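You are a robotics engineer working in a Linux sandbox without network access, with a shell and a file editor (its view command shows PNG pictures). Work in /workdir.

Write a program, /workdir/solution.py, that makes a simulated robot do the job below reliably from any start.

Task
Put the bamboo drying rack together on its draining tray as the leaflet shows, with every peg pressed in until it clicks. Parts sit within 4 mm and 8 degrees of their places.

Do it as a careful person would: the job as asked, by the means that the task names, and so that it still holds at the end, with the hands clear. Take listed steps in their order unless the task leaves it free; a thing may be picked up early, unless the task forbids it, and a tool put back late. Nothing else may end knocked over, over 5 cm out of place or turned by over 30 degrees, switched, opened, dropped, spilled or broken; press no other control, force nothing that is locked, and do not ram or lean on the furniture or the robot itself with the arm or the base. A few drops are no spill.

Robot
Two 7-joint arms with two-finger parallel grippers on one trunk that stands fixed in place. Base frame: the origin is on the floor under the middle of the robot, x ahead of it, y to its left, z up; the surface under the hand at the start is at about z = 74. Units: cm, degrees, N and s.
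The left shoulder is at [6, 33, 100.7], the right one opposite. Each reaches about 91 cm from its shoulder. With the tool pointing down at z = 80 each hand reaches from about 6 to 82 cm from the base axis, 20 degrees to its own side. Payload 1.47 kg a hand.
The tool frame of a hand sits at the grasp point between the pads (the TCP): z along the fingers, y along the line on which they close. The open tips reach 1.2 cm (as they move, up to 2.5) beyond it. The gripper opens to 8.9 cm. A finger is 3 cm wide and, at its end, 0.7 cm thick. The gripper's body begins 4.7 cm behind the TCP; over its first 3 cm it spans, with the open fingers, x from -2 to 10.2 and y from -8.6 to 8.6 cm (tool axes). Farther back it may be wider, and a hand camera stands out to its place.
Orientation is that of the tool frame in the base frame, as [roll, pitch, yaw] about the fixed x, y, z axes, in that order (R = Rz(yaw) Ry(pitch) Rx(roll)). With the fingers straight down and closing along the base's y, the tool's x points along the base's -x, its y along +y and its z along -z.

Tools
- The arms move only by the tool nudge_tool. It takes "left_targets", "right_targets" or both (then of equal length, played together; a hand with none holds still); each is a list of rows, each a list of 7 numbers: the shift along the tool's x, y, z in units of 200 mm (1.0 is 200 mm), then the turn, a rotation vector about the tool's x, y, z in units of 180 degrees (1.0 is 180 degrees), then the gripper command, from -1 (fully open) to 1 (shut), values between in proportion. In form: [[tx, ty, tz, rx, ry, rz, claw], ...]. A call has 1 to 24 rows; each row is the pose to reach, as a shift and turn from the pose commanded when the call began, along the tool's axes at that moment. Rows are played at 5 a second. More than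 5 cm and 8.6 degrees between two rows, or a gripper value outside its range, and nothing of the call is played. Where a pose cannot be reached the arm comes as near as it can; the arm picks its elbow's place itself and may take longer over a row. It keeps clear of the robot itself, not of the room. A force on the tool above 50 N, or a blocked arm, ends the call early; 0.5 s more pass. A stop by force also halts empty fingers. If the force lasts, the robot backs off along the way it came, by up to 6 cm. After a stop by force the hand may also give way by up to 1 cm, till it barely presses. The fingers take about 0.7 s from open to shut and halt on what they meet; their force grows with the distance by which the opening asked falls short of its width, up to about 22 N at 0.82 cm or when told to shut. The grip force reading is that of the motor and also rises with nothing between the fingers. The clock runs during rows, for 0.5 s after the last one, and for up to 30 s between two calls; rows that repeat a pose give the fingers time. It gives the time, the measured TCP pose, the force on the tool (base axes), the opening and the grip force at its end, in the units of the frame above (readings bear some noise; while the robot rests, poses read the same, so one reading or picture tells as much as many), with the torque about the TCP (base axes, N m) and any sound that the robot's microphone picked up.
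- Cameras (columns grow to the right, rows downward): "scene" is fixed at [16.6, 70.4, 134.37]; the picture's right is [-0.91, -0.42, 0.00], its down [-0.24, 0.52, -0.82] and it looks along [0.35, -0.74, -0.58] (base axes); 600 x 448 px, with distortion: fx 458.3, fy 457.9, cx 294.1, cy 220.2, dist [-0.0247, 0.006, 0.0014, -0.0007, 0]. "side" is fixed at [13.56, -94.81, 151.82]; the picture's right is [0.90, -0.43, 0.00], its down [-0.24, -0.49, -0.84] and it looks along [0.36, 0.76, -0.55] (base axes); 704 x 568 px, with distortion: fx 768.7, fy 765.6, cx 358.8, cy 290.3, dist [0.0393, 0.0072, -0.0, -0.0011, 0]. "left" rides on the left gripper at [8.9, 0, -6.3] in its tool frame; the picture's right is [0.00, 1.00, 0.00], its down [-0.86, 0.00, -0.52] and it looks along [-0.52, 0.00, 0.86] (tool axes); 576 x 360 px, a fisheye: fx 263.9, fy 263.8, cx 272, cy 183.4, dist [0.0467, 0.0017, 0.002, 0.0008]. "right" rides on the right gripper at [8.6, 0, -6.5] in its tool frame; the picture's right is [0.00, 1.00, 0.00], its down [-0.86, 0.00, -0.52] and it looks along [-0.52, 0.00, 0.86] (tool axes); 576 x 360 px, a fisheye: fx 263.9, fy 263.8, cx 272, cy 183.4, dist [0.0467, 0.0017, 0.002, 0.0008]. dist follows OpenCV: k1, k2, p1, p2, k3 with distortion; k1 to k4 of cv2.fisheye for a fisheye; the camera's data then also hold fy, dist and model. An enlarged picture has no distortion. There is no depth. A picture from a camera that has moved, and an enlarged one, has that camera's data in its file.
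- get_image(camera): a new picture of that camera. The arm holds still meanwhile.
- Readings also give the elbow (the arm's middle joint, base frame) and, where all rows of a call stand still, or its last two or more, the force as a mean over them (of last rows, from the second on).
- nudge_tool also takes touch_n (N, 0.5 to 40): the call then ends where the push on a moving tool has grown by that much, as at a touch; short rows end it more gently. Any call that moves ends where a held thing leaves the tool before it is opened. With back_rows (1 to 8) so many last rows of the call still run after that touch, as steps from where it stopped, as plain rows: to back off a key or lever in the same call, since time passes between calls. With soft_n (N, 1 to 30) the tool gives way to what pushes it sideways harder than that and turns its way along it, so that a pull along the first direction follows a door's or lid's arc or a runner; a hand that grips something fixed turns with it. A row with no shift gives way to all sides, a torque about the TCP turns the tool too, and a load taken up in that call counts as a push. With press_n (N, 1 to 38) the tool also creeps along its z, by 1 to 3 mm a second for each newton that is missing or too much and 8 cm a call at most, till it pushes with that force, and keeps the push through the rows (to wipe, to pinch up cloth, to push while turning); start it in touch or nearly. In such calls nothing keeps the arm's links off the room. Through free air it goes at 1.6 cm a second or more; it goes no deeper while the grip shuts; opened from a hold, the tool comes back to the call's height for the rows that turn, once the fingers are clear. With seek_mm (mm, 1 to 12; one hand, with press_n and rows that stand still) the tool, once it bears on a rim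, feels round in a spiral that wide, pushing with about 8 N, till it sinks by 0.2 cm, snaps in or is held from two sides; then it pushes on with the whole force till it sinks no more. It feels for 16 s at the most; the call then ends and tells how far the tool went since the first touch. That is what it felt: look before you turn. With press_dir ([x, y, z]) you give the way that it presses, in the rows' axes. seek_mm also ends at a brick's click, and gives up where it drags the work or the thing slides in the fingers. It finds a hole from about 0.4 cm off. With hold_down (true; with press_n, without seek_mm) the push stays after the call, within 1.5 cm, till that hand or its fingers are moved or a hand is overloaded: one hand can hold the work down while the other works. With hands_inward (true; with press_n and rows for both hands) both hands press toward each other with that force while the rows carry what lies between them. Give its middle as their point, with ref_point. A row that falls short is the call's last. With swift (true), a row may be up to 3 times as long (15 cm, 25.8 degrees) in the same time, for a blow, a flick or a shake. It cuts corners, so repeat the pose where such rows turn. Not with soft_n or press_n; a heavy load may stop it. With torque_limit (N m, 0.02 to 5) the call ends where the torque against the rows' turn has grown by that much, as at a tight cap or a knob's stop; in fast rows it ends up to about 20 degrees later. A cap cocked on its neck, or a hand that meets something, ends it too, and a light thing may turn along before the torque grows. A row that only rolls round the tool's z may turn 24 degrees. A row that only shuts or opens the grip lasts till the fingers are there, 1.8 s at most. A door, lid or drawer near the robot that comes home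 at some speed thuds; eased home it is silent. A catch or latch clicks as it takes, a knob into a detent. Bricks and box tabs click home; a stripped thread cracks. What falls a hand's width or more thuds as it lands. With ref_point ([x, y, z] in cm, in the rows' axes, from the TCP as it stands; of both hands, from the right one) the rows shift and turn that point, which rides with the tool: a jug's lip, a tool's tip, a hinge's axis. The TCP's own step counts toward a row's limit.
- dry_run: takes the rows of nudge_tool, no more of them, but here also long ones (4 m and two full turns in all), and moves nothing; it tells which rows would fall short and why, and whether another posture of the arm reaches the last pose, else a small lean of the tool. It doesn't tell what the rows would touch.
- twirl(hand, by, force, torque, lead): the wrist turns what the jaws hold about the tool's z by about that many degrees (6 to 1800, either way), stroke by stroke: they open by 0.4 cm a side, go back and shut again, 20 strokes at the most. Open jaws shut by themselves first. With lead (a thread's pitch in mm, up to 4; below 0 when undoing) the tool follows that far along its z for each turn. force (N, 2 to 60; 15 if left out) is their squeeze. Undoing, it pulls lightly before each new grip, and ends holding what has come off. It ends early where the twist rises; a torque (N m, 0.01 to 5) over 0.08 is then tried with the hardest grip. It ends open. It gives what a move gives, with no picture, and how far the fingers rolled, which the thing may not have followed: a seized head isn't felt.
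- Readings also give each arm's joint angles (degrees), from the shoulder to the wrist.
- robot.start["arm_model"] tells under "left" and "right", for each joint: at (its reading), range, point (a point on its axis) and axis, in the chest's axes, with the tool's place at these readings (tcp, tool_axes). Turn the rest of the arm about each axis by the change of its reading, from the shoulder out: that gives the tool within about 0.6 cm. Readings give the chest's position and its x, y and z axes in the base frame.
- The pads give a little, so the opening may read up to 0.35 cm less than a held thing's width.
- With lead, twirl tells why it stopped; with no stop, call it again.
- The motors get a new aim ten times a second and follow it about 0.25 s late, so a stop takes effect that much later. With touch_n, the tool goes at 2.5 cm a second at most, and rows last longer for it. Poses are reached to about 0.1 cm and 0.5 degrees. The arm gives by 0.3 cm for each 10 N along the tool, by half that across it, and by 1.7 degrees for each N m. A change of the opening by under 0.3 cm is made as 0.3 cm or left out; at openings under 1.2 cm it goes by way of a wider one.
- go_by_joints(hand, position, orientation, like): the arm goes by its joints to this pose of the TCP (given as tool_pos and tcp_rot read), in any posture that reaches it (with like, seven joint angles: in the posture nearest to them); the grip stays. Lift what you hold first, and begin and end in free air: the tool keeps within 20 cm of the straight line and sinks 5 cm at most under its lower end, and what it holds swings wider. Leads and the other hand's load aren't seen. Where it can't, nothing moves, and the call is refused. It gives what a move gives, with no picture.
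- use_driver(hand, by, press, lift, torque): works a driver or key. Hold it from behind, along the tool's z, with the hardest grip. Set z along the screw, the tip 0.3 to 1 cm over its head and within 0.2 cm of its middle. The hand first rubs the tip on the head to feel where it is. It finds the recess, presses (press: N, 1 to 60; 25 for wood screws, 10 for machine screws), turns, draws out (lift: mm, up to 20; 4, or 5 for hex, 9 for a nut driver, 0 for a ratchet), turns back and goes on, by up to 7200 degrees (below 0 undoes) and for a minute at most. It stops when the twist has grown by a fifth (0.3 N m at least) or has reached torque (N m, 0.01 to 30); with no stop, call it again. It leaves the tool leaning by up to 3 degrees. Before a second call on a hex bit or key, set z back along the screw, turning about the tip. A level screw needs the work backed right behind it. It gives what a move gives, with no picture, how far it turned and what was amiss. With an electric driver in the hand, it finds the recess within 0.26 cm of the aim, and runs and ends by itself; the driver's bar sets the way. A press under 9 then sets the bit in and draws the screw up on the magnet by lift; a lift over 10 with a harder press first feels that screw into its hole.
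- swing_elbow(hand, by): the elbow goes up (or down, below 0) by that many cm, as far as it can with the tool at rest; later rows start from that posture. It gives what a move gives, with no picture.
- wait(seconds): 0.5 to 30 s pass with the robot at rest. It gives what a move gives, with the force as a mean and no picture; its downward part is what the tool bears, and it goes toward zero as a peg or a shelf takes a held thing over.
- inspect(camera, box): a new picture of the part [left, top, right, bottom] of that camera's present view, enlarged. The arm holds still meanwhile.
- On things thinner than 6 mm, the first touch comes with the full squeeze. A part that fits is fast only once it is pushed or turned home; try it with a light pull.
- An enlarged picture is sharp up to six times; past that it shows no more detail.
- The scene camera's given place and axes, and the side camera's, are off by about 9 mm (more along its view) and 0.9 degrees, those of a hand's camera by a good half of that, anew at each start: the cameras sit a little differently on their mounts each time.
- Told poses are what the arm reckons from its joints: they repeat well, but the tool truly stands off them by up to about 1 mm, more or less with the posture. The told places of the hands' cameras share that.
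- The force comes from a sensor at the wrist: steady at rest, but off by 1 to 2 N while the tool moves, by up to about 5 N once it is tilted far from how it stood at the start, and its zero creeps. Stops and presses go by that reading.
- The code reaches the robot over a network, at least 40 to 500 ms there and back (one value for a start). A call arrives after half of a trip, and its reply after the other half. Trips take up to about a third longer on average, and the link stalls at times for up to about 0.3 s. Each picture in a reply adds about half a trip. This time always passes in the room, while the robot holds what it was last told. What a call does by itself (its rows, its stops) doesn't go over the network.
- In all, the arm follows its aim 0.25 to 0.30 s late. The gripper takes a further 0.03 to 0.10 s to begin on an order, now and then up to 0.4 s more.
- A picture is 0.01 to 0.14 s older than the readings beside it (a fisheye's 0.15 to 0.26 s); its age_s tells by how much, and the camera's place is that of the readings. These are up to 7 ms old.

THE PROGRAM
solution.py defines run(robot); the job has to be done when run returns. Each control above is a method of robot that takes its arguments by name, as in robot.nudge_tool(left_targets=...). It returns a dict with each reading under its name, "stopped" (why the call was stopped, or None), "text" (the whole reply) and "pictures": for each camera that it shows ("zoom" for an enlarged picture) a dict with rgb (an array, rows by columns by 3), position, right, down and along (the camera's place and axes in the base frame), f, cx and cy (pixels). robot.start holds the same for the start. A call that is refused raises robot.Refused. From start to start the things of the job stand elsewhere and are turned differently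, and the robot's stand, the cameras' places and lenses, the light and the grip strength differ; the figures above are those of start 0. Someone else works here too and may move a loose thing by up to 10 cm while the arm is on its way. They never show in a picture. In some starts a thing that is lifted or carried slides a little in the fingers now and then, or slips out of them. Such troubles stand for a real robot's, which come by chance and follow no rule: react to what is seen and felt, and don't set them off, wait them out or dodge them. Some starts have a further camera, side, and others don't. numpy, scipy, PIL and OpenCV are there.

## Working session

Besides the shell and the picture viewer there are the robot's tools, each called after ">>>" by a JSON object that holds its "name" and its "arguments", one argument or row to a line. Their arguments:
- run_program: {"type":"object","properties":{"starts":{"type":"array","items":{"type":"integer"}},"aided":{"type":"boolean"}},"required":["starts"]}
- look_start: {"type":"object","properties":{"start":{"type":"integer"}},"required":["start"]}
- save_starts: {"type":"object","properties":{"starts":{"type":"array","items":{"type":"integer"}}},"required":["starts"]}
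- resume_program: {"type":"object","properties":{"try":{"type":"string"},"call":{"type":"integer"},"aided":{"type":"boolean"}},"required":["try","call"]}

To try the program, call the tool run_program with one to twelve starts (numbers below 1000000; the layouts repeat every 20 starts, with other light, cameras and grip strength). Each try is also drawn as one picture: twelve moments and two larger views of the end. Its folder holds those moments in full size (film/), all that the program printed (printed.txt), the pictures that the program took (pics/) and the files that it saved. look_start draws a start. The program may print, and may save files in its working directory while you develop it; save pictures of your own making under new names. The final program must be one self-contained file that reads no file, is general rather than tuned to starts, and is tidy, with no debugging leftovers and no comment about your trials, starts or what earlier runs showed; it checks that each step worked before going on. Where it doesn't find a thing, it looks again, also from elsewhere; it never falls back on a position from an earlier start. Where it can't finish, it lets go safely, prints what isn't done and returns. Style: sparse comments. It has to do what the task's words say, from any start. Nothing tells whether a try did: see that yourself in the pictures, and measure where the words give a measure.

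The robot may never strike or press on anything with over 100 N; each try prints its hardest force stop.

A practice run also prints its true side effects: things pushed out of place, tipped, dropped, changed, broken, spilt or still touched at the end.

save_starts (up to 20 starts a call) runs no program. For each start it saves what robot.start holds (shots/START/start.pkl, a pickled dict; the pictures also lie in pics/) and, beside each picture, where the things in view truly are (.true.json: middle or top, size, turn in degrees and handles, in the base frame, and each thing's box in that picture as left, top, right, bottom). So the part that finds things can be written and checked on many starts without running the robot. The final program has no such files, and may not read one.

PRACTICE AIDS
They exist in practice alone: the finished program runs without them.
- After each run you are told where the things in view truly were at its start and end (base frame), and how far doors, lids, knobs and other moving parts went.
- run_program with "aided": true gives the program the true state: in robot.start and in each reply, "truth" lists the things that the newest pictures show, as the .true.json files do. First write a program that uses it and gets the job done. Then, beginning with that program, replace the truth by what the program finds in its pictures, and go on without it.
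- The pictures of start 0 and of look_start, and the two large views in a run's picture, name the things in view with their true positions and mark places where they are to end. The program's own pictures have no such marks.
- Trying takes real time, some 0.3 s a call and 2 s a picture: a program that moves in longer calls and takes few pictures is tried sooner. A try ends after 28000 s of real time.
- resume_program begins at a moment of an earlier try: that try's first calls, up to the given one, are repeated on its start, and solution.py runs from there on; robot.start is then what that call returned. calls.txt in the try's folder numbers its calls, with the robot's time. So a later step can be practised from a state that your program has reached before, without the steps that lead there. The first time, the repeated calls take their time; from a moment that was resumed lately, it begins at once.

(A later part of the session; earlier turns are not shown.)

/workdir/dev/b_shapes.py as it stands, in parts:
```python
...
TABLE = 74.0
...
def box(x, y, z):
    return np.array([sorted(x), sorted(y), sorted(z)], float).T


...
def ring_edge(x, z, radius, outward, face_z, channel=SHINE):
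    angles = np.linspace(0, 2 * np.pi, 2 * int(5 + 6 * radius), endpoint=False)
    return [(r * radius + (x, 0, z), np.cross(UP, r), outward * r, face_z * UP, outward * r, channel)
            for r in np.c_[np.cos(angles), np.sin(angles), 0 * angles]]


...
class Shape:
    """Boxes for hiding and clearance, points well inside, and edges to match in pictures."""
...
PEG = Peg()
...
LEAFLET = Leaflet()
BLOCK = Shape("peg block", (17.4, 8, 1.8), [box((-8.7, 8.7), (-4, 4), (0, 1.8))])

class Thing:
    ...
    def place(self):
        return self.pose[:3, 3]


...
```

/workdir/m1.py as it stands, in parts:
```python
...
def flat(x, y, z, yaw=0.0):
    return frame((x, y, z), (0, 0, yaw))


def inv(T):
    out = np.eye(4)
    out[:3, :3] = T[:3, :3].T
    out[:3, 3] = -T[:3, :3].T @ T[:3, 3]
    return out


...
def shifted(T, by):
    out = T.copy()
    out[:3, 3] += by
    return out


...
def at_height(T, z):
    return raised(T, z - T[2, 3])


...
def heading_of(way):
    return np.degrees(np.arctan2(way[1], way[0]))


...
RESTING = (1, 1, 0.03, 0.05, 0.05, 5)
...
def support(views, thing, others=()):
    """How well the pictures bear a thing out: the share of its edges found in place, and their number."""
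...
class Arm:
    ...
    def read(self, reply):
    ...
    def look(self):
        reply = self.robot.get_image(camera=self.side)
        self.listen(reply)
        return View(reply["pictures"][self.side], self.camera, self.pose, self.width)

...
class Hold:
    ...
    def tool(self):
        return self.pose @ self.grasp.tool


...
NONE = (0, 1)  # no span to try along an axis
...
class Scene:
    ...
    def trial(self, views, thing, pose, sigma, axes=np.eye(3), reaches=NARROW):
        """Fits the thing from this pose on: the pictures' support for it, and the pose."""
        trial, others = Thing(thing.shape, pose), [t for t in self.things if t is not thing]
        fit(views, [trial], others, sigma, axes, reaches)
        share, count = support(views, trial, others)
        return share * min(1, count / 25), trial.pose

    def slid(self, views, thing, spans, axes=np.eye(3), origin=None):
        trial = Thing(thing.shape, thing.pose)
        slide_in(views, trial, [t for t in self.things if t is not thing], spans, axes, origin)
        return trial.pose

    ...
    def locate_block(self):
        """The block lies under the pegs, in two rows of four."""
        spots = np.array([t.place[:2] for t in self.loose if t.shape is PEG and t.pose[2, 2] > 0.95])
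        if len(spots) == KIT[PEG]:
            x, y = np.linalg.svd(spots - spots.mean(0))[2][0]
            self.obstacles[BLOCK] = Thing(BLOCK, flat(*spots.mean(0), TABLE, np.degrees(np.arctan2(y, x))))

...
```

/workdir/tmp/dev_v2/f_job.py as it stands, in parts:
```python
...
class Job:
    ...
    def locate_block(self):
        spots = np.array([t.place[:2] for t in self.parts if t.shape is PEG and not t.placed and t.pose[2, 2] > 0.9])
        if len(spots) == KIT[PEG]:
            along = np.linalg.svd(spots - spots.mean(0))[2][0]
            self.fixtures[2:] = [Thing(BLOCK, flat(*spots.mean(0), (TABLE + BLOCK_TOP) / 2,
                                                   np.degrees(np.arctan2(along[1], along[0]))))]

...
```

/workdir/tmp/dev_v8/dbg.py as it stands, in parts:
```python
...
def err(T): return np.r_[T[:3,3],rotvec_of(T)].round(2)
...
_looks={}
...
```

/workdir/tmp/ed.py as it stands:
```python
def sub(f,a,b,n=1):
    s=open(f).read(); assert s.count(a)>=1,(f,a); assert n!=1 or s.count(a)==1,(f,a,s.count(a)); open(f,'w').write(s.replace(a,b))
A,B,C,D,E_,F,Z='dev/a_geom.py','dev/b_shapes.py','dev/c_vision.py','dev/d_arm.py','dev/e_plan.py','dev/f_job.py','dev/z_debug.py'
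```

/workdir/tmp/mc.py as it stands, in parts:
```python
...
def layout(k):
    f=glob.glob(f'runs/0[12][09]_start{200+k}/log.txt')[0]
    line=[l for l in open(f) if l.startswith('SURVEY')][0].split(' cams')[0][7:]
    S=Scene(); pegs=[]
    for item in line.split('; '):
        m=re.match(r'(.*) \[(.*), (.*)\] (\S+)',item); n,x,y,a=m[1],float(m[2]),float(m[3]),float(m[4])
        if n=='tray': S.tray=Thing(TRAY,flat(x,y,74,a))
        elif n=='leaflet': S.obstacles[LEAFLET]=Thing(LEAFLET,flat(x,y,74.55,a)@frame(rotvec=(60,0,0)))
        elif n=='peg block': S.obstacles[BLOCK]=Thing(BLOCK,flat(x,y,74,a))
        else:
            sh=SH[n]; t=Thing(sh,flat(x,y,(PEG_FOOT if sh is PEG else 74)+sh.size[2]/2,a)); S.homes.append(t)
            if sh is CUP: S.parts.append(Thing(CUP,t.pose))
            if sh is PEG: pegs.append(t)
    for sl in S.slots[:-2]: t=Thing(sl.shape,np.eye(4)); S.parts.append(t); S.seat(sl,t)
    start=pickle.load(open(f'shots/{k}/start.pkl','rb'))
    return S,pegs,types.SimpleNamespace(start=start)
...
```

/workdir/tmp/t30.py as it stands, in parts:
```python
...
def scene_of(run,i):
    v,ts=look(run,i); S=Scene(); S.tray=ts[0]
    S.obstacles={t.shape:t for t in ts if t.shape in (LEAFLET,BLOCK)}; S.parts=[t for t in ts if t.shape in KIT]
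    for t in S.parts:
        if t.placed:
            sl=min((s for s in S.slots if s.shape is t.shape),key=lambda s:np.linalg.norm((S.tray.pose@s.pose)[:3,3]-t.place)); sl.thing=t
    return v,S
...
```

View /workdir/tmp/a.png

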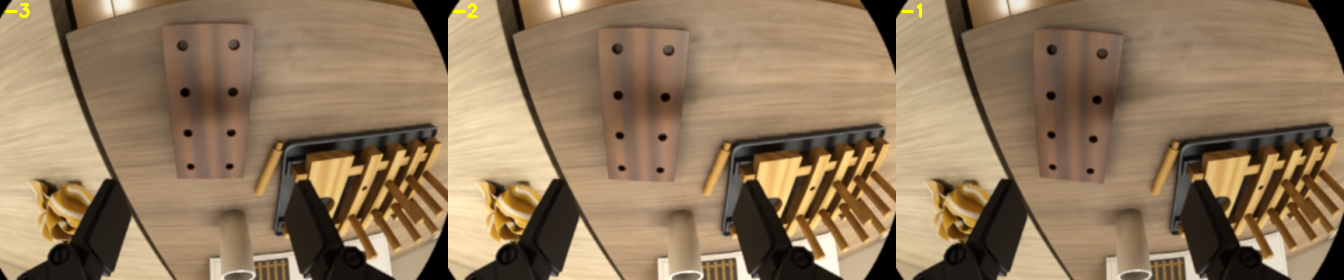

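```bash
cd /workdir && sed -n 1,260p dev/c_vision.py; sed -n 1,40p dev/dbg.py
```

```text
# ---------------------------------------------------------------- seeing

TABLE_COLOUR = np.array([140, 120, 98], np.float32)


def sample(image, uv):
    pts = np.ascontiguousarray(uv.reshape(-1, 2), np.float32)
    pad = -len(pts) % 1024
    grid = np.vstack([pts, np.zeros((pad, 2), np.float32)]).reshape(-1, 1024, 2)
    if not len(grid):
        return np.zeros(uv.shape[:-1] + image.shape[2:], np.float32)
    values = cv2.remap(image, grid, None, cv2.INTER_LINEAR, borderMode=cv2.BORDER_REPLICATE)
    return values.reshape(-1, *image.shape[2:])[:len(pts)].reshape(uv.shape[:-1] + image.shape[2:])


def hidden(eye, points, pose, boxes, grow, depth=1):
    """Which points lie behind one of the boxes, seen from the eye; with a greater depth, also before them."""
    back = inv(pose)
    origin = apply(back, eye)
    ray = apply(back, points) - origin
    ray = np.where(np.abs(ray) < 1e-9, 1e-9, ray)[:, None]
    a, b = (boxes[:, 0] - grow - origin) / ray, (boxes[:, 1] + grow - origin) / ray
    enter, leave = np.minimum(a, b).max(2), np.maximum(a, b).min(2)
    return ((enter < leave) & (enter < depth) & (leave > 0)).any(1)


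class Camera:
    """What is learnt about one hand's camera: how it sits on its mount, and its colour balance."""

    def __init__(self):
        self.error = np.eye(4)
        self.gains = None


class View:
    def __init__(self, picture, camera, tool, width):
        self.camera, self.tool, self.lens = camera, tool, picture
        self.told = camera_pose(picture)
        self.slack = np.eye(4)
        self.fingers = finger_boxes(width)
        rgb = cv2.GaussianBlur(np.asarray(picture["rgb"], np.float32), (0, 0), 0.7)
        h, w, _ = rgb.shape
        x, y = np.meshgrid(np.arange(w), np.arange(h))
        usable = (x > 3) & (y > 3) & (x < w - 4) & (y < h - 4)
        usable &= np.hypot(x - picture["cx"], y - picture["cy"]) < 1.1 * picture["f"]
        self.usable = usable.astype(np.float32)
        if camera.gains is None:
            camera.gains = TABLE_COLOUR / self.table_colour(rgb)
        r, g, b = np.moveaxis(rgb * camera.gains, 2, 0)
        self.channels = np.dstack([r + g - 1.3 * b, 2 * (b - r), 1.5 * b, 2.5 * (g - 1.22 * b)])

    @property
    def pose(self):
        return self.told @ self.camera.error @ self.slack

    @property
    def eye(self):
        return self.pose[:3, 3]

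    def project(self, points):
        pose, lens = self.pose, self.lens
        d = (points - pose[:3, 3]) @ pose[:3, :3]
        r = np.hypot(d[..., 0], d[..., 1]) + 1e-9
        angle = np.minimum(np.arctan2(r, d[..., 2]), 1.5)
        a2, k = angle * angle, lens["dist"]
        scale = angle * (1 + a2 * (k[0] + a2 * (k[1] + a2 * (k[2] + a2 * k[3])))) / r
        return np.stack([lens["cx"] + lens["f"] * scale * d[..., 0], lens["cy"] + lens["fy"] * scale * d[..., 1]], -1)

    def free(self, things=()):
        """The part of the picture that neither the fingers nor these things take up."""
        mask = self.usable.copy()
        solids = [(t.pose, t.shape.boxes) for t in things if t.shape.hides]
        for pose, boxes in [(self.tool, self.fingers)] + solids:
            for one in boxes + [[-0.15], [0.15]]:
                for piece in pieces(one, 4.0):
                    uv = self.project(apply(pose, piece))
                    cv2.fillConvexPoly(mask, cv2.convexHull(uv.round().astype(np.int32)), 0)
        return mask

    def sees(self, points, things):
        seen = sample(self.usable, self.project(points)) > 0.99
        seen &= ~hidden(self.eye, points, self.tool, self.fingers, 0.08)
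        for thing in things:
            seen[seen] = ~hidden(self.eye, points[seen], thing.pose, thing.shape.boxes, -0.03)
        return seen

    def likeness(self, uv, shape):
        """From 0 to 1, how much these pixels have the shape's colour."""
        _, cool, white, yellow = np.moveaxis(sample(self.channels, uv), -1, 0)
        if shape is TRAY:
            return np.clip((cool + 45) / 20, 0, 1) * (white < 280)
        if shape is CUP:
            return np.clip((white - 130) / 40, 0, 1)
        return np.clip((yellow - 14) / 16, 0, 1)

    def table_colour(self, rgb):
        x, y = np.meshgrid(np.arange(42, 80.0), np.arange(-25, 40.0))
        uv = self.project(np.stack([x, y, 0 * x + TABLE], -1))
        colours = sample(rgb, uv)[sample(self.free(), uv) > 0.99]
        colours = colours[colours.max(1) > 40]
        warm = np.log((colours[:, 0] + 12) / (colours[:, 2] + 12))
        # The table is the commonest of the warm colours; the tray is bluer, floor and bamboo are yellower.
        levels = np.arange(0.1, 0.7, 0.01)
        votes = [np.sum(np.abs(warm - v) < 0.04) for v in levels]
        return np.median(colours[np.abs(warm - levels[np.argmax(votes)]) < 0.05], 0)


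def camera_pose(picture):
    u, _, vt = np.linalg.svd(np.c_[picture["right"], picture["down"], picture["along"]])
    pose = frame(picture["position"])
    pose[:3, :3] = u @ vt
    return pose


def pieces(one, length):
    """The corners of a box, cut into pieces short enough to stay straight in a fisheye's picture."""
    cuts = [np.linspace(a, b, int(np.ceil((b - a) / length)) + 1) for a, b in one.T]
    return [list(itertools.product(*spans)) for spans in itertools.product(*(zip(c, c[1:]) for c in cuts))]


def facing(poses, eye):
    """Poses of a round thing, turned about its axis so that x points at the eye."""
    out = poses.copy()
    z = poses[..., :3, 2]
    y = unit(np.cross(z, eye - poses[..., :3, 3] + (1e-4, 0, 0)))
    out[..., :3, 0], out[..., :3, 1] = np.cross(y, z), y
    return out


def visible_edges(view, thing, others):
    """The thing's edges that should show, in the base frame: points, tangents, ways out, channels."""
    pose = facing(thing.pose, view.eye) if thing.shape.round else thing.pose
    e = thing.shape.outline(pose, view.eye)
    points, tangents, outs = apply(pose, e["point"]), e["tangent"] @ pose[:3, :3].T, e["out"] @ pose[:3, :3].T
    others = [t for t in others if t is not thing]
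    seen = view.sees(points + 0.1 * outs, others) & view.sees(points, others + [thing] * (not thing.shape.round))
    rim = e["channel"] == YELLOW
    for other in others + [thing]:
        if other.shape.bamboo:  # bamboo has no silhouette before bamboo
            test = seen & rim
            beside = points[test] + 0.12 * outs[test] * (1 if other is thing else 2)
            seen[test] = ~hidden(view.eye, beside, other.pose, other.shape.boxes, 0, depth=9)
    return points[seen], tangents[seen], outs[seen], e["channel"][seen]


def match_edges(view, thing, others, reach):
    """For each visible edge point: the point, its normal in the picture, its channel, its offset and its strength."""
    points, tangents, outs, channel = visible_edges(view, thing, others)
    uv = view.project(points)
    along = unit(view.project(points + 0.01 * tangents) - uv)
    normals = np.c_[along[:, 1], -along[:, 0]]
    normals *= np.sign(((view.project(points + 0.01 * outs) - uv) * normals).sum(1))[:, None]
    steps = np.arange(-reach - 1.5, reach + 1.6, 0.5)
    line = uv[:, None] + steps[:, None] * normals[:, None]
    rows = np.arange(len(points))
    profile = sum(sample(view.channels, line + k * along[:, None])[rows, :, channel] for k in (-1, 0, 1)) / 3
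    slope, steps = profile[:, :-4] - profile[:, 4:], steps[2:-2]
    inner = slope[:, 1:-1]
    peaks = np.where((inner >= slope[:, :-2]) & (inner >= slope[:, 2:]), inner, 0)
    best = (peaks * np.exp(-0.5 * (steps[1:-1] / reach) ** 2)).argmax(1) + 1
    a, b, c = slope[rows, best - 1], slope[rows, best], slope[rows, best + 1]
    offsets = steps[best] + 0.25 * np.clip((a - c) / np.minimum(a - 2 * b + c, -1e-6), -1, 1)
    return points, normals, channel, offsets, np.clip((peaks[rows, best - 1] - 6) / 20, 0, 1)


def motion_rows(view, points, normals, origin, axes):
    """Pixels along the normals for each cm of shift along, and each degree of turn about, the axes."""
    uv = view.project(points)
    pull = np.stack([((view.project(points + 1e-3 * e) - uv) * normals).sum(1) * 1e3 for e in np.eye(3)], 1)
    return np.c_[pull @ axes, np.radians(np.cross(points - origin, pull) @ axes)]


def motion(step, origin, axes):
    """The move that shifts along the axes and turns about them at the origin."""
    move = frame(rotvec=axes @ step[3:])
    move[:3, 3] = origin - move[:3, :3] @ origin + axes @ step[:3]
    return move


RESTING = (1, 1, 0.03, 0.05, 0.05, 5)
LOOSE = (1, 1, 1, 5, 5, 5)
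PIXEL_NOISE = np.array([0.8, 0.8, 0.8, 1.5])  # by channel


def fit(views, things, others=(), sigma=RESTING, axes=np.eye(3), reaches=(4, 3, 2, 1.5), errors=()):
    """Moves the things as one till their edges lie on those in the views.

    Errors of the cameras' poses are fitted along; each is a transform, its freedom, and the views that it bears on.
    """
    others = list(things) + [t for t in others if t not in things]
    prior = np.concatenate([sigma] + [freedom for _, freedom, _ in errors]) ** -2.0
    origin, moved = things[0].place, np.zeros(6)
    for reach in reaches:
        blocks, offsets, weights = [], [], []
        for view, thing in itertools.product(views, things):
            points, normals, channel, off, weight = match_edges(view, thing, others, reach)
            rows = [motion_rows(view, points, normals, origin, axes)]
            if errors:
                own = -motion_rows(view, points, normals, view.eye, view.pose[:3, :3])
                rows += [own * (view in where) for _, _, where in errors]
            blocks.append(np.hstack(rows))
            offsets.append(off)
            weights.append(weight / PIXEL_NOISE[channel] ** 2)
        J, r, w = np.vstack(blocks), np.concatenate(offsets), np.concatenate(weights)
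        state = np.concatenate([moved] + [np.r_[T[:3, 3], rotvec_of(T)] for T, _, _ in errors])
        step = np.zeros(len(prior))
        for width in (1.0, 0.5, 0.3, 0.3):
            Jw = J.T * (w / (1 + ((r - J @ step) / (width * reach)) ** 2) ** 2)
            step = np.linalg.solve(Jw @ J + np.diag(prior), Jw @ r - prior * state)
        moved = moved + step[:6]
        move = motion(step[:6], origin, axes)
        origin = apply(move, origin)
        for thing in things:
            pose = move @ thing.pose
            thing.pose = swung(thing.pose, pose[:3, 2], pose[:3, 3]) if thing.shape.round else pose
        for (T, _, _), change in zip(errors, step[6:].reshape(-1, 2, 3)):
            T[:] = T @ frame(*change)


def fit_mount(views, tray):
    """Learns from its views of the tray how a camera sits on its mount."""
    errors = [(views[0].camera.error, [1] * 6, views)] + [(view.slack, [0.03] * 3 + [0.04] * 3, [view]) for view in views]
    fit(views, [tray], reaches=(12, 9, 6, 4, 3, 2, 1.5, 1.5), errors=errors)


def support(views, thing, others=()):
    """How well the pictures bear a thing out: the share of its edges found in place, and their number."""
    found = total = 0
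    for view in views:
        points, _, _, offsets, weights = match_edges(view, thing, others, 2)
        slack = np.maximum(1.2, 0.07 * view.lens["f"] / np.linalg.norm(points - view.eye, axis=1))
        found += np.sum(np.minimum(2 * weights, 1) * (np.abs(offsets) < slack))
        total += len(points)
    return found / max(total, 1), total


def contrast(views, shape, poses, margin, others=()):
    """For many poses at once: how much the inside stands out along the outline."""
    total, count = np.zeros(len(poses)), np.zeros(len(poses))
    edges = shape.edges[shape.edges["channel"] == COOL] if shape is TRAY else shape.edges
    edges = edges[np.random.default_rng(0).permutation(len(edges))[:70 if shape is TRAY else 400]]
    inward = min(margin, 0.15) if shape is CUP else margin
    for view in views:
        free, eye = view.free(others), view.eye
        for first in range(0, len(poses), 2000):
            part = slice(first, first + 2000)
            turned = facing(poses[part], eye) if shape.round else poses[part]
            turns, places = turned[:, :3, :3], turned[:, :3, 3]
            k, n = np.nonzero(shape.shown(edges, np.einsum("kij,ki->kj", turns, eye - places), turns[:, 2]))
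            points, outs = ((turns @ edges[name].T)[k, :, n] for name in ("point", "out"))
            inner, outer = (view.project(places[k] + points + d * outs) for d in (-inward, margin))
            step = (sample(view.channels, inner) - sample(view.channels, outer))[np.arange(len(n)), edges["channel"][n]]
            ok = (sample(free, inner) > 0.99) & (sample(free, outer) > 0.99)
            total[part] += np.bincount(k, np.tanh(step / 45) * ok, len(turns))
            count[part] += np.bincount(k, ok, len(turns))
    return total / (count + 15)


import pickle, os, sys, time, glob, json
os.environ['OPENBLAS_NUM_THREADS']='1'
for f in sorted(glob.glob('/workdir/dev/[a-'+os.environ.get('UPTO','f')+']_*.py')): exec(compile(open(f).read(),f,'exec'))
np.set_printoptions(precision=3,suppress=True,linewidth=200)
def draw(view,things,scale=2,fingers=False,gain=1.0,text=None):
    im=cv2.resize(np.clip(view.lens['rgb'][:,:,::-1]*float(gain),0,255).astype(np.uint8),None,fx=scale,fy=scale,interpolation=cv2.INTER_CUBIC)
    for t in things:
        P,N,ch,off,w=match_edges(view,t,things,2)
        for uv,o,ww in zip(view.project(P),off,w):
            cv2.circle(im,tuple(int(round(((a+.5)*scale-.5)*8)) for a in uv),8,(0,255,0) if ww>.2 and abs(o)<1.2 else (0,0,255),-1,cv2.LINE_AA,3)
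    if fingers:
        for lo,hi in view.fingers:
            for ax in range(3):
                for a,b in itertools.product((0,1),(0,1)):
                    P=np.zeros((12,3)); o=[i for i in range(3) if i!=ax]; P[:,ax]=np.linspace(lo[ax],hi[ax],12); P[:,o[0]]=(lo,hi)[a][o[0]]; P[:,o[1]]=(lo,hi)[b][o[1]]
                    cv2.polylines(im,[((view.project(apply(view.tool,P))+.5)*scale).astype(np.int32)],False,(255,0,255),1)
    if text: cv2.putText(im,text,(8,22),0,.7,(255,255,0),2)
    return im
def sheet(ims,cols,name='/workdir/tmp/a.png'):
    ims=list(ims)
    while len(ims)%cols: ims.append(ims[0]*0)
    cv2.imwrite(name,np.vstack([np.hstack(ims[i:i+cols]) for i in range(0,len(ims),cols)]))
def xyy(t): return np.r_[t.place,yaw_of(t.pose)].round(2)
def truth(s):
    out={}
    for f in glob.glob(f'/workdir/shots/{s%20}/pics/*.true.json'):
        for t in json.load(open(f))['things']: out[(t['name'],tuple(t['centre']))]=t
    res=[]
    for t in out.values():
        sh={'notched rail':RAIL,'drilled slat':SLAT,'cup shelf':SHELF,'chopstick cup':CUP,'bamboo peg':PEG}.get(t['name'])
        if sh is None: continue
        z={RAIL:75.6,SLAT:75,SHELF:74.8,CUP:79,PEG:79.15}[sh]
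        res.append(Thing(sh,flat(*t['centre'][:2],z,t['yaw']+(90 if sh in (SLAT,SHELF) else 0))))
    return res
def load_survey(path):
    log=pickle.load(open(path,'rb'))['log']; out={}
    for side in ('left','right'):
        cam=Camera(); V=[View(p,cam,T,w) for sd,T,p,w in log if sd==side]; cam.table=V[0].learn_colours(); out[side]=V
    return out
def err(T): return np.r_[T[:3,3],rotvec_of(T)].round(2)
```

```bash
cd /workdir && export OMP_NUM_THREADS=1 && python - <<'EOF'
exec(open('tmp/ed.py').read())
sub(B,'''BLOCK = Shape("peg block", (17.4, 8, 1.8), [box((-8.7, 8.7), (-4, 4), (0, 1.8))])''',
'''BLOCK = Shape("peg block", (17.4, 8, 1.8), [box((-8.7, 8.7), (-4, 4), (-0.9, 0.9))],
              [(point + (0, y, 0), *rest) for x in (-6.6, -2.2, 2.2, 6.6) for y in (-2.25, 2.25)
               for point, *rest in ring_edge(x, 0.9, 0.45, -1, 1)])''')
sub(E_,'''Thing(BLOCK, flat(*spots.mean(0), TABLE, np.degrees(np.arctan2(y, x))))''','''Thing(BLOCK, flat(*spots.mean(0), TABLE + 0.9, heading_of(along)))''')
sub(E_,'''            x, y = np.linalg.svd(spots - spots.mean(0))[2][0]
''','''            along = np.linalg.svd(spots - spots.mean(0))[2][0]
''')
EOF
sed -n 260,285p dev/c_vision.py; sed -n 40,102p dev/dbg.py | grep -n "def "; sed -i 's/Thing(BLOCK,flat(x,y,74,a))/Thing(BLOCK,flat(x,y,74.9,a))/' tmp/mc.py; head -20 tmp/t52.py
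```

```text
class Hull:
    """A grid over a box of space: where the views allow a thing of the shape's colour, and where they ask for one."""

    def __init__(self, views, shape, room, known):
        self.step, self.origin = 0.8 if shape is TRAY else 0.3, room[0]
        axes = [np.arange(a, b + 1e-6, self.step) for a, b in room.T]
        self.points = np.stack(np.meshgrid(*axes, indexing="ij"), -1)
        votes = []
        for view in views:
            uv = view.project(self.points)
            votes.append(np.where(sample(view.free(known), uv) > 0.99, view.likeness(uv, shape), 2))
        votes = np.sort(votes + [np.full(self.points.shape[:3], 2)], 0)
        shown = (votes < 2).sum(0)
        # Of four views or more, one may have something else in front.
        self.miss = np.where(shown > 0, 1 - np.minimum(np.where(shown > 3, votes[1], votes[0]), 1), 0.3)
        if shape is not TRAY:  # the floor has the bamboo's colour, but all over
            width = int(9 / self.step)
            self.miss[uniform_filter(((self.miss < 0.5) & (shown > 0)) * 1.0, (width, width, 1)) > 0.75] = 1

    def miss_at(self, points):
        index = np.round((points - self.origin) / self.step).astype(int)
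        return self.miss[tuple(np.clip(index, 0, np.array(self.miss.shape) - 1).T)]

    def within(self, poses, points):
        """Those of the poses that keep nearly all these points within the hull."""
1:def err(T): return np.r_[T[:3,3],rotvec_of(T)].round(2)
2:def calibrated(path):
13:def nearest(tr,t):
20:    def project(self,points):
24:def ortho(V,z=74,x=(28,100),y=(-50,50),k=5):
36:    def __init__(self,k): self.start=pickle.load(open(f'/workdir/shots/{k%20}/start.pkl','rb'))
37:def nominal_slots(tray):
42:def describe(p):
49:def look(run,i):
58:def crop(im,scale,box): return im[box[1]*scale:box[3]*scale,box[0]*scale:box[2]*scale]
60:def survey_views(run):
exec(open('/workdir/tmp/t30.py').read())
run='024_start421'
v,S=scene_of(run,108); job=Job(FakeRobot(1)); B=S.obstacles[BLOCK]
for t in S.loose:
    if t.shape is PEG:
        S.obstacles[BLOCK].shape=BLOCK; h=way_clear(t,S.things)[0] and plan_drag(job.arms,t,way_clear(t,S.things)[1],S.things); print(err(t.pose),apply(inv(B.pose),t.place),way_clear(t,S.things),h and (h.cost,h.arm.side,err(h.tool)))
ims=[]
for i in (94,95,96,97):
    v,_=scene_of(run,i); u=v.project(B.place).astype(int); x0=np.clip(u[0]-110,0,356); y0=np.clip(u[1]-80,0,200)
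    im=draw(v,[],3)
    for z in (0,1.8):
        P=apply(B.pose,[(x,y,z) for x,y in [(-8.8,-4.0),(8.8,-4.0),(8.8,4.0),(-8.8,4.0),(-8.8,-4.0)]]); P=np.vstack([np.linspace(a,b,10) for a,b in zip(P,P[1:])])
        cv2.polylines(im,[((v.project(P)+.5)*3).astype(np.int32)],False,(255,0,255) if z else (255,255,0),1)
    ims.append(crop(im,3,(x0,y0,x0+220,y0+160)))
sheet(ims,2)
```

```bash
cd /workdir && export OMP_NUM_THREADS=1 && cat tmp/t30.py | head -30; sed -n 88,98p dev/dbg.py; grep -n "def slide_in" -A22 dev/c_vision.py
```

```text
exec(open('/workdir/dev/dbg.py').read())
def scene_of(run,i):
    v,ts=look(run,i); S=Scene(); S.tray=ts[0]
    S.obstacles={t.shape:t for t in ts if t.shape in (LEAFLET,BLOCK)}; S.parts=[t for t in ts if t.shape in KIT]
    for t in S.parts:
        if t.placed:
            sl=min((s for s in S.slots if s.shape is t.shape),key=lambda s:np.linalg.norm((S.tray.pose@s.pose)[:3,3]-t.place)); sl.thing=t
    return v,S
class A: pass
def held(v,S):
    a=A(); a.pose=v.tool
    a.load=min((t for t in S.parts if not t.placed),key=lambda t:distance_to(apply(v.tool,[(0,0,1.5)]),t.pose,t.shape.boxes)); return a
def look(run,i):
    if run not in _looks: _looks[run]=pickle.load(open(f'/workdir/runs/{run}/looks.pkl','rb'))
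    l=_looks[run][i]; pic=dict(l['pic']); pic['rgb']=cv2.imdecode(pic['rgb'],1)
    c=Camera(); c.error=l['error']; c.gains=l.get('gains')
    if c.gains is None:
        f=[x for x in _looks[run] if x['side']==l['side']][0]; p=dict(f['pic']); p['rgb']=cv2.imdecode(p['rgb'],1); c0=Camera(); View(p,c0,f['tool'],f['width']); c.gains=c0.gains
    ts=[]
    for n,p,pl in l['things']: t=Thing(SHAPES[n],p.copy()); t.placed=pl; ts.append(t)
    return View(pic,c,l['tool'],l['width']),ts
def crop(im,scale,box): return im[box[1]*scale:box[3]*scale,box[0]*scale:box[2]*scale]

358:def slide_in(views, thing, others, spans, axes=np.eye(3), origin=None, margin=0.2):
359-    """Tries the thing on a grid of shifts and turns (span and step for each of six) and leaves it at the best."""
360-    ranges = [np.arange(-span, span + 1e-6, step) if span else [0] for span, step in spans]
361-    steps = np.array(list(itertools.product(*ranges)))
362-    origin = thing.place if origin is None else origin
363-    turns = Rotation.from_rotvec(steps[:, 3:] @ axes.T, degrees=True).as_matrix()
364-    poses = np.tile(np.eye(4), (len(steps), 1, 1))
365-    poses[:, :3, :3] = turns @ thing.pose[:3, :3]
366-    poses[:, :3, 3] = turns @ (thing.place - origin) + origin + steps[:, :3] @ axes.T
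367-    scores = contrast(views, thing.shape, poses, margin, [t for t in others if t is not thing])
368-    scores -= 0.02 * np.sum((steps / [max(span, 1e-6) for span, _ in spans]) ** 2, 1)
369-    thing.pose = poses[scores.argmax()]
```

```bash
cd /workdir && export OMP_NUM_THREADS=1 && cat > tmp/t61.py <<'EOF'
exec(open('/workdir/tmp/t30.py').read())
r=np.random.default_rng(0)
for run in ['030_start715','030_start717','030_start709','030_start719','029_start615','029_start609','024_start421','024_start428','025_start432','025_start437','022_start414','020_start213']:
    look(run,0); n=0
    for i in range(len(_looks[run])-1,50,-1):
        v,S=scene_of(run,i); B=S.obstacles.get(BLOCK)
        if B is None: break
        B.pose=at_height(B.pose,74.9)
        if any(t.shape is PEG and t.place[2]>78 for t in S.loose) or np.linalg.norm((v.tool[:3,3]-B.place)[:2])>12 or support([v],B,S.things)[1]<60: continue
        true=B.pose; a=r.uniform(0,360); B.pose=shifted(true,r.uniform(0,3.6)*flat(0,0,0,a)[:3,0])@flat(0,0,0,r.uniform(-6,6)); t=time.time()
        share,pose=S.trial([v],B,S.slid([v],B,[(3.9,0.3),(3.9,0.3),NONE,NONE,NONE,(9,3)]),RESTING)
        print(run,i,np.round(v.eye-true[:3,3]),round(share,2),err(inv(true)@pose),round(time.time()-t,1)); n+=1
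        if n==3: break
EOF
python tmp/t61.py
```

```text
030_start715 88 [18.  8. 24.] 1.0 [-0.01  0.01 -0.   -0.   -0.    0.58] 0.5
030_start715 84 [18.  8. 24.] 0.99 [-0.05  0.   -0.    0.   -0.    0.64] 0.4
030_start715 80 [18.  8. 24.] 1.0 [-0.02 -0.02 -0.    0.   -0.    0.54] 0.4
030_start717 85 [ -2. -17.  23.] 1.0 [ 0.01 -0.02 -0.    0.   -0.    0.45] 0.6
030_start717 79 [19.  5. 16.] 1.0 [ 0.09 -0.01 -0.02 -0.    0.02  0.28] 0.4
030_start717 78 [15.  6. 16.] 1.0 [ 0.08  0.   -0.02 -0.    0.01  0.27] 0.5
030_start709 92 [5. 6. 8.] 1.0 [ 0.05 -0.05  0.03  0.01 -0.01  0.69] 0.6
030_start709 91 [ 5.  6. 16.] 1.0 [ 0.04 -0.01  0.01  0.   -0.    0.6 ] 0.4
030_start709 90 [ 9.  5. 16.] 1.0 [ 0.03 -0.06  0.02  0.   -0.    0.57] 0.5
030_start719 78 [-0.  9.  9.] 1.0 [0.09 0.03 0.01 0.   0.   1.16] 0.6
030_start719 77 [-0.  9. 17.] 1.0 [ 0.09 -0.    0.01  0.    0.    1.25] 0.4
030_start719 76 [ 1. 10. 17.] 1.0 [ 0.07 -0.   -0.   -0.    0.    1.2 ] 0.4
029_start615 86 [ 1.  6. 10.] 1.0 [-0.14  0.03  0.01  0.    0.    1.33] 0.5
029_start615 85 [ 3.  8. 17.] 1.0 [-0.15  0.1  -0.    0.    0.    1.43] 0.4
029_start615 84 [ 9. 13. 23.] 1.0 [-0.02 -0.12 -0.02 -0.    0.01  0.81] 0.5
029_start609 125 [ 5. 13. 24.] 1.0 [ 0.09 -0.02 -0.   -0.    0.    0.75] 0.9
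029_start609 124 [ 2.  0. 24.] 1.0 [ 0.07 -0.11 -0.01 -0.   -0.    0.9 ] 0.5
029_start609 123 [-1. 12. 24.] 1.0 [ 0.04 -0.   -0.   -0.   -0.    0.79] 0.8
024_start421 107 [ 5. 11. 24.] 1.0 [-0.04 -0.05 -0.    0.   -0.   -0.09] 0.8
024_start421 106 [ 2. -4. 24.] 1.0 [-0.12 -0.18 -0.01 -0.   -0.    0.14] 0.5
024_start421 105 [-2. 10. 24.] 1.0 [-0.12 -0.04 -0.    0.   -0.   -0.02] 0.6
024_start428 124 [15.  2. 25.] 1.0 [-0.12 -0.28 -0.01  0.   -0.   -1.39] 1.0
025_start432 80 [10.  5. 11.] 0.99 [-0.27 -0.9   0.05 -0.    0.01  1.  ] 0.6
025_start432 79 [10.  8. 19.] 1.0 [-0.23 -0.84  0.01  0.    0.    0.93] 0.4
025_start432 78 [10.  3. 18.] 1.0 [-0.19 -0.86  0.02 -0.    0.    0.87] 0.4
025_start437 85 [ -2. -17.  23.] 0.95 [ 0.54  0.15 -0.    0.   -0.   -0.25] 0.5
025_start437 80 [ 2.  7. 12.] 1.0 [ 0.63  0.15  0.    0.    0.01 -0.31] 0.4
025_start437 79 [-1.  9. 19.] 1.0 [ 0.58  0.14  0.01 -0.    0.   -0.24] 0.5
022_start414 70 [ 8. 10.  7.] 1.0 [ 0.04  0.04  0.02  0.    0.01 -0.43] 0.8
022_start414 69 [ 9. 11. 15.] 1.0 [ 0.02  0.06  0.01  0.    0.01 -0.34] 0.5
020_start213 62 [10. 10. 24.] 1.0 [ 0.41  0.25  0.   -0.   -0.   -0.84] 0.6
020_start213 61 [ 5. -4. 24.] 1.0 [ 0.42  0.22  0.01 -0.   -0.   -0.81] 0.4
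020_start213 60 [ 3. 10. 24.] 1.0 [ 0.4   0.24  0.    0.   -0.   -0.76] 0.4
```

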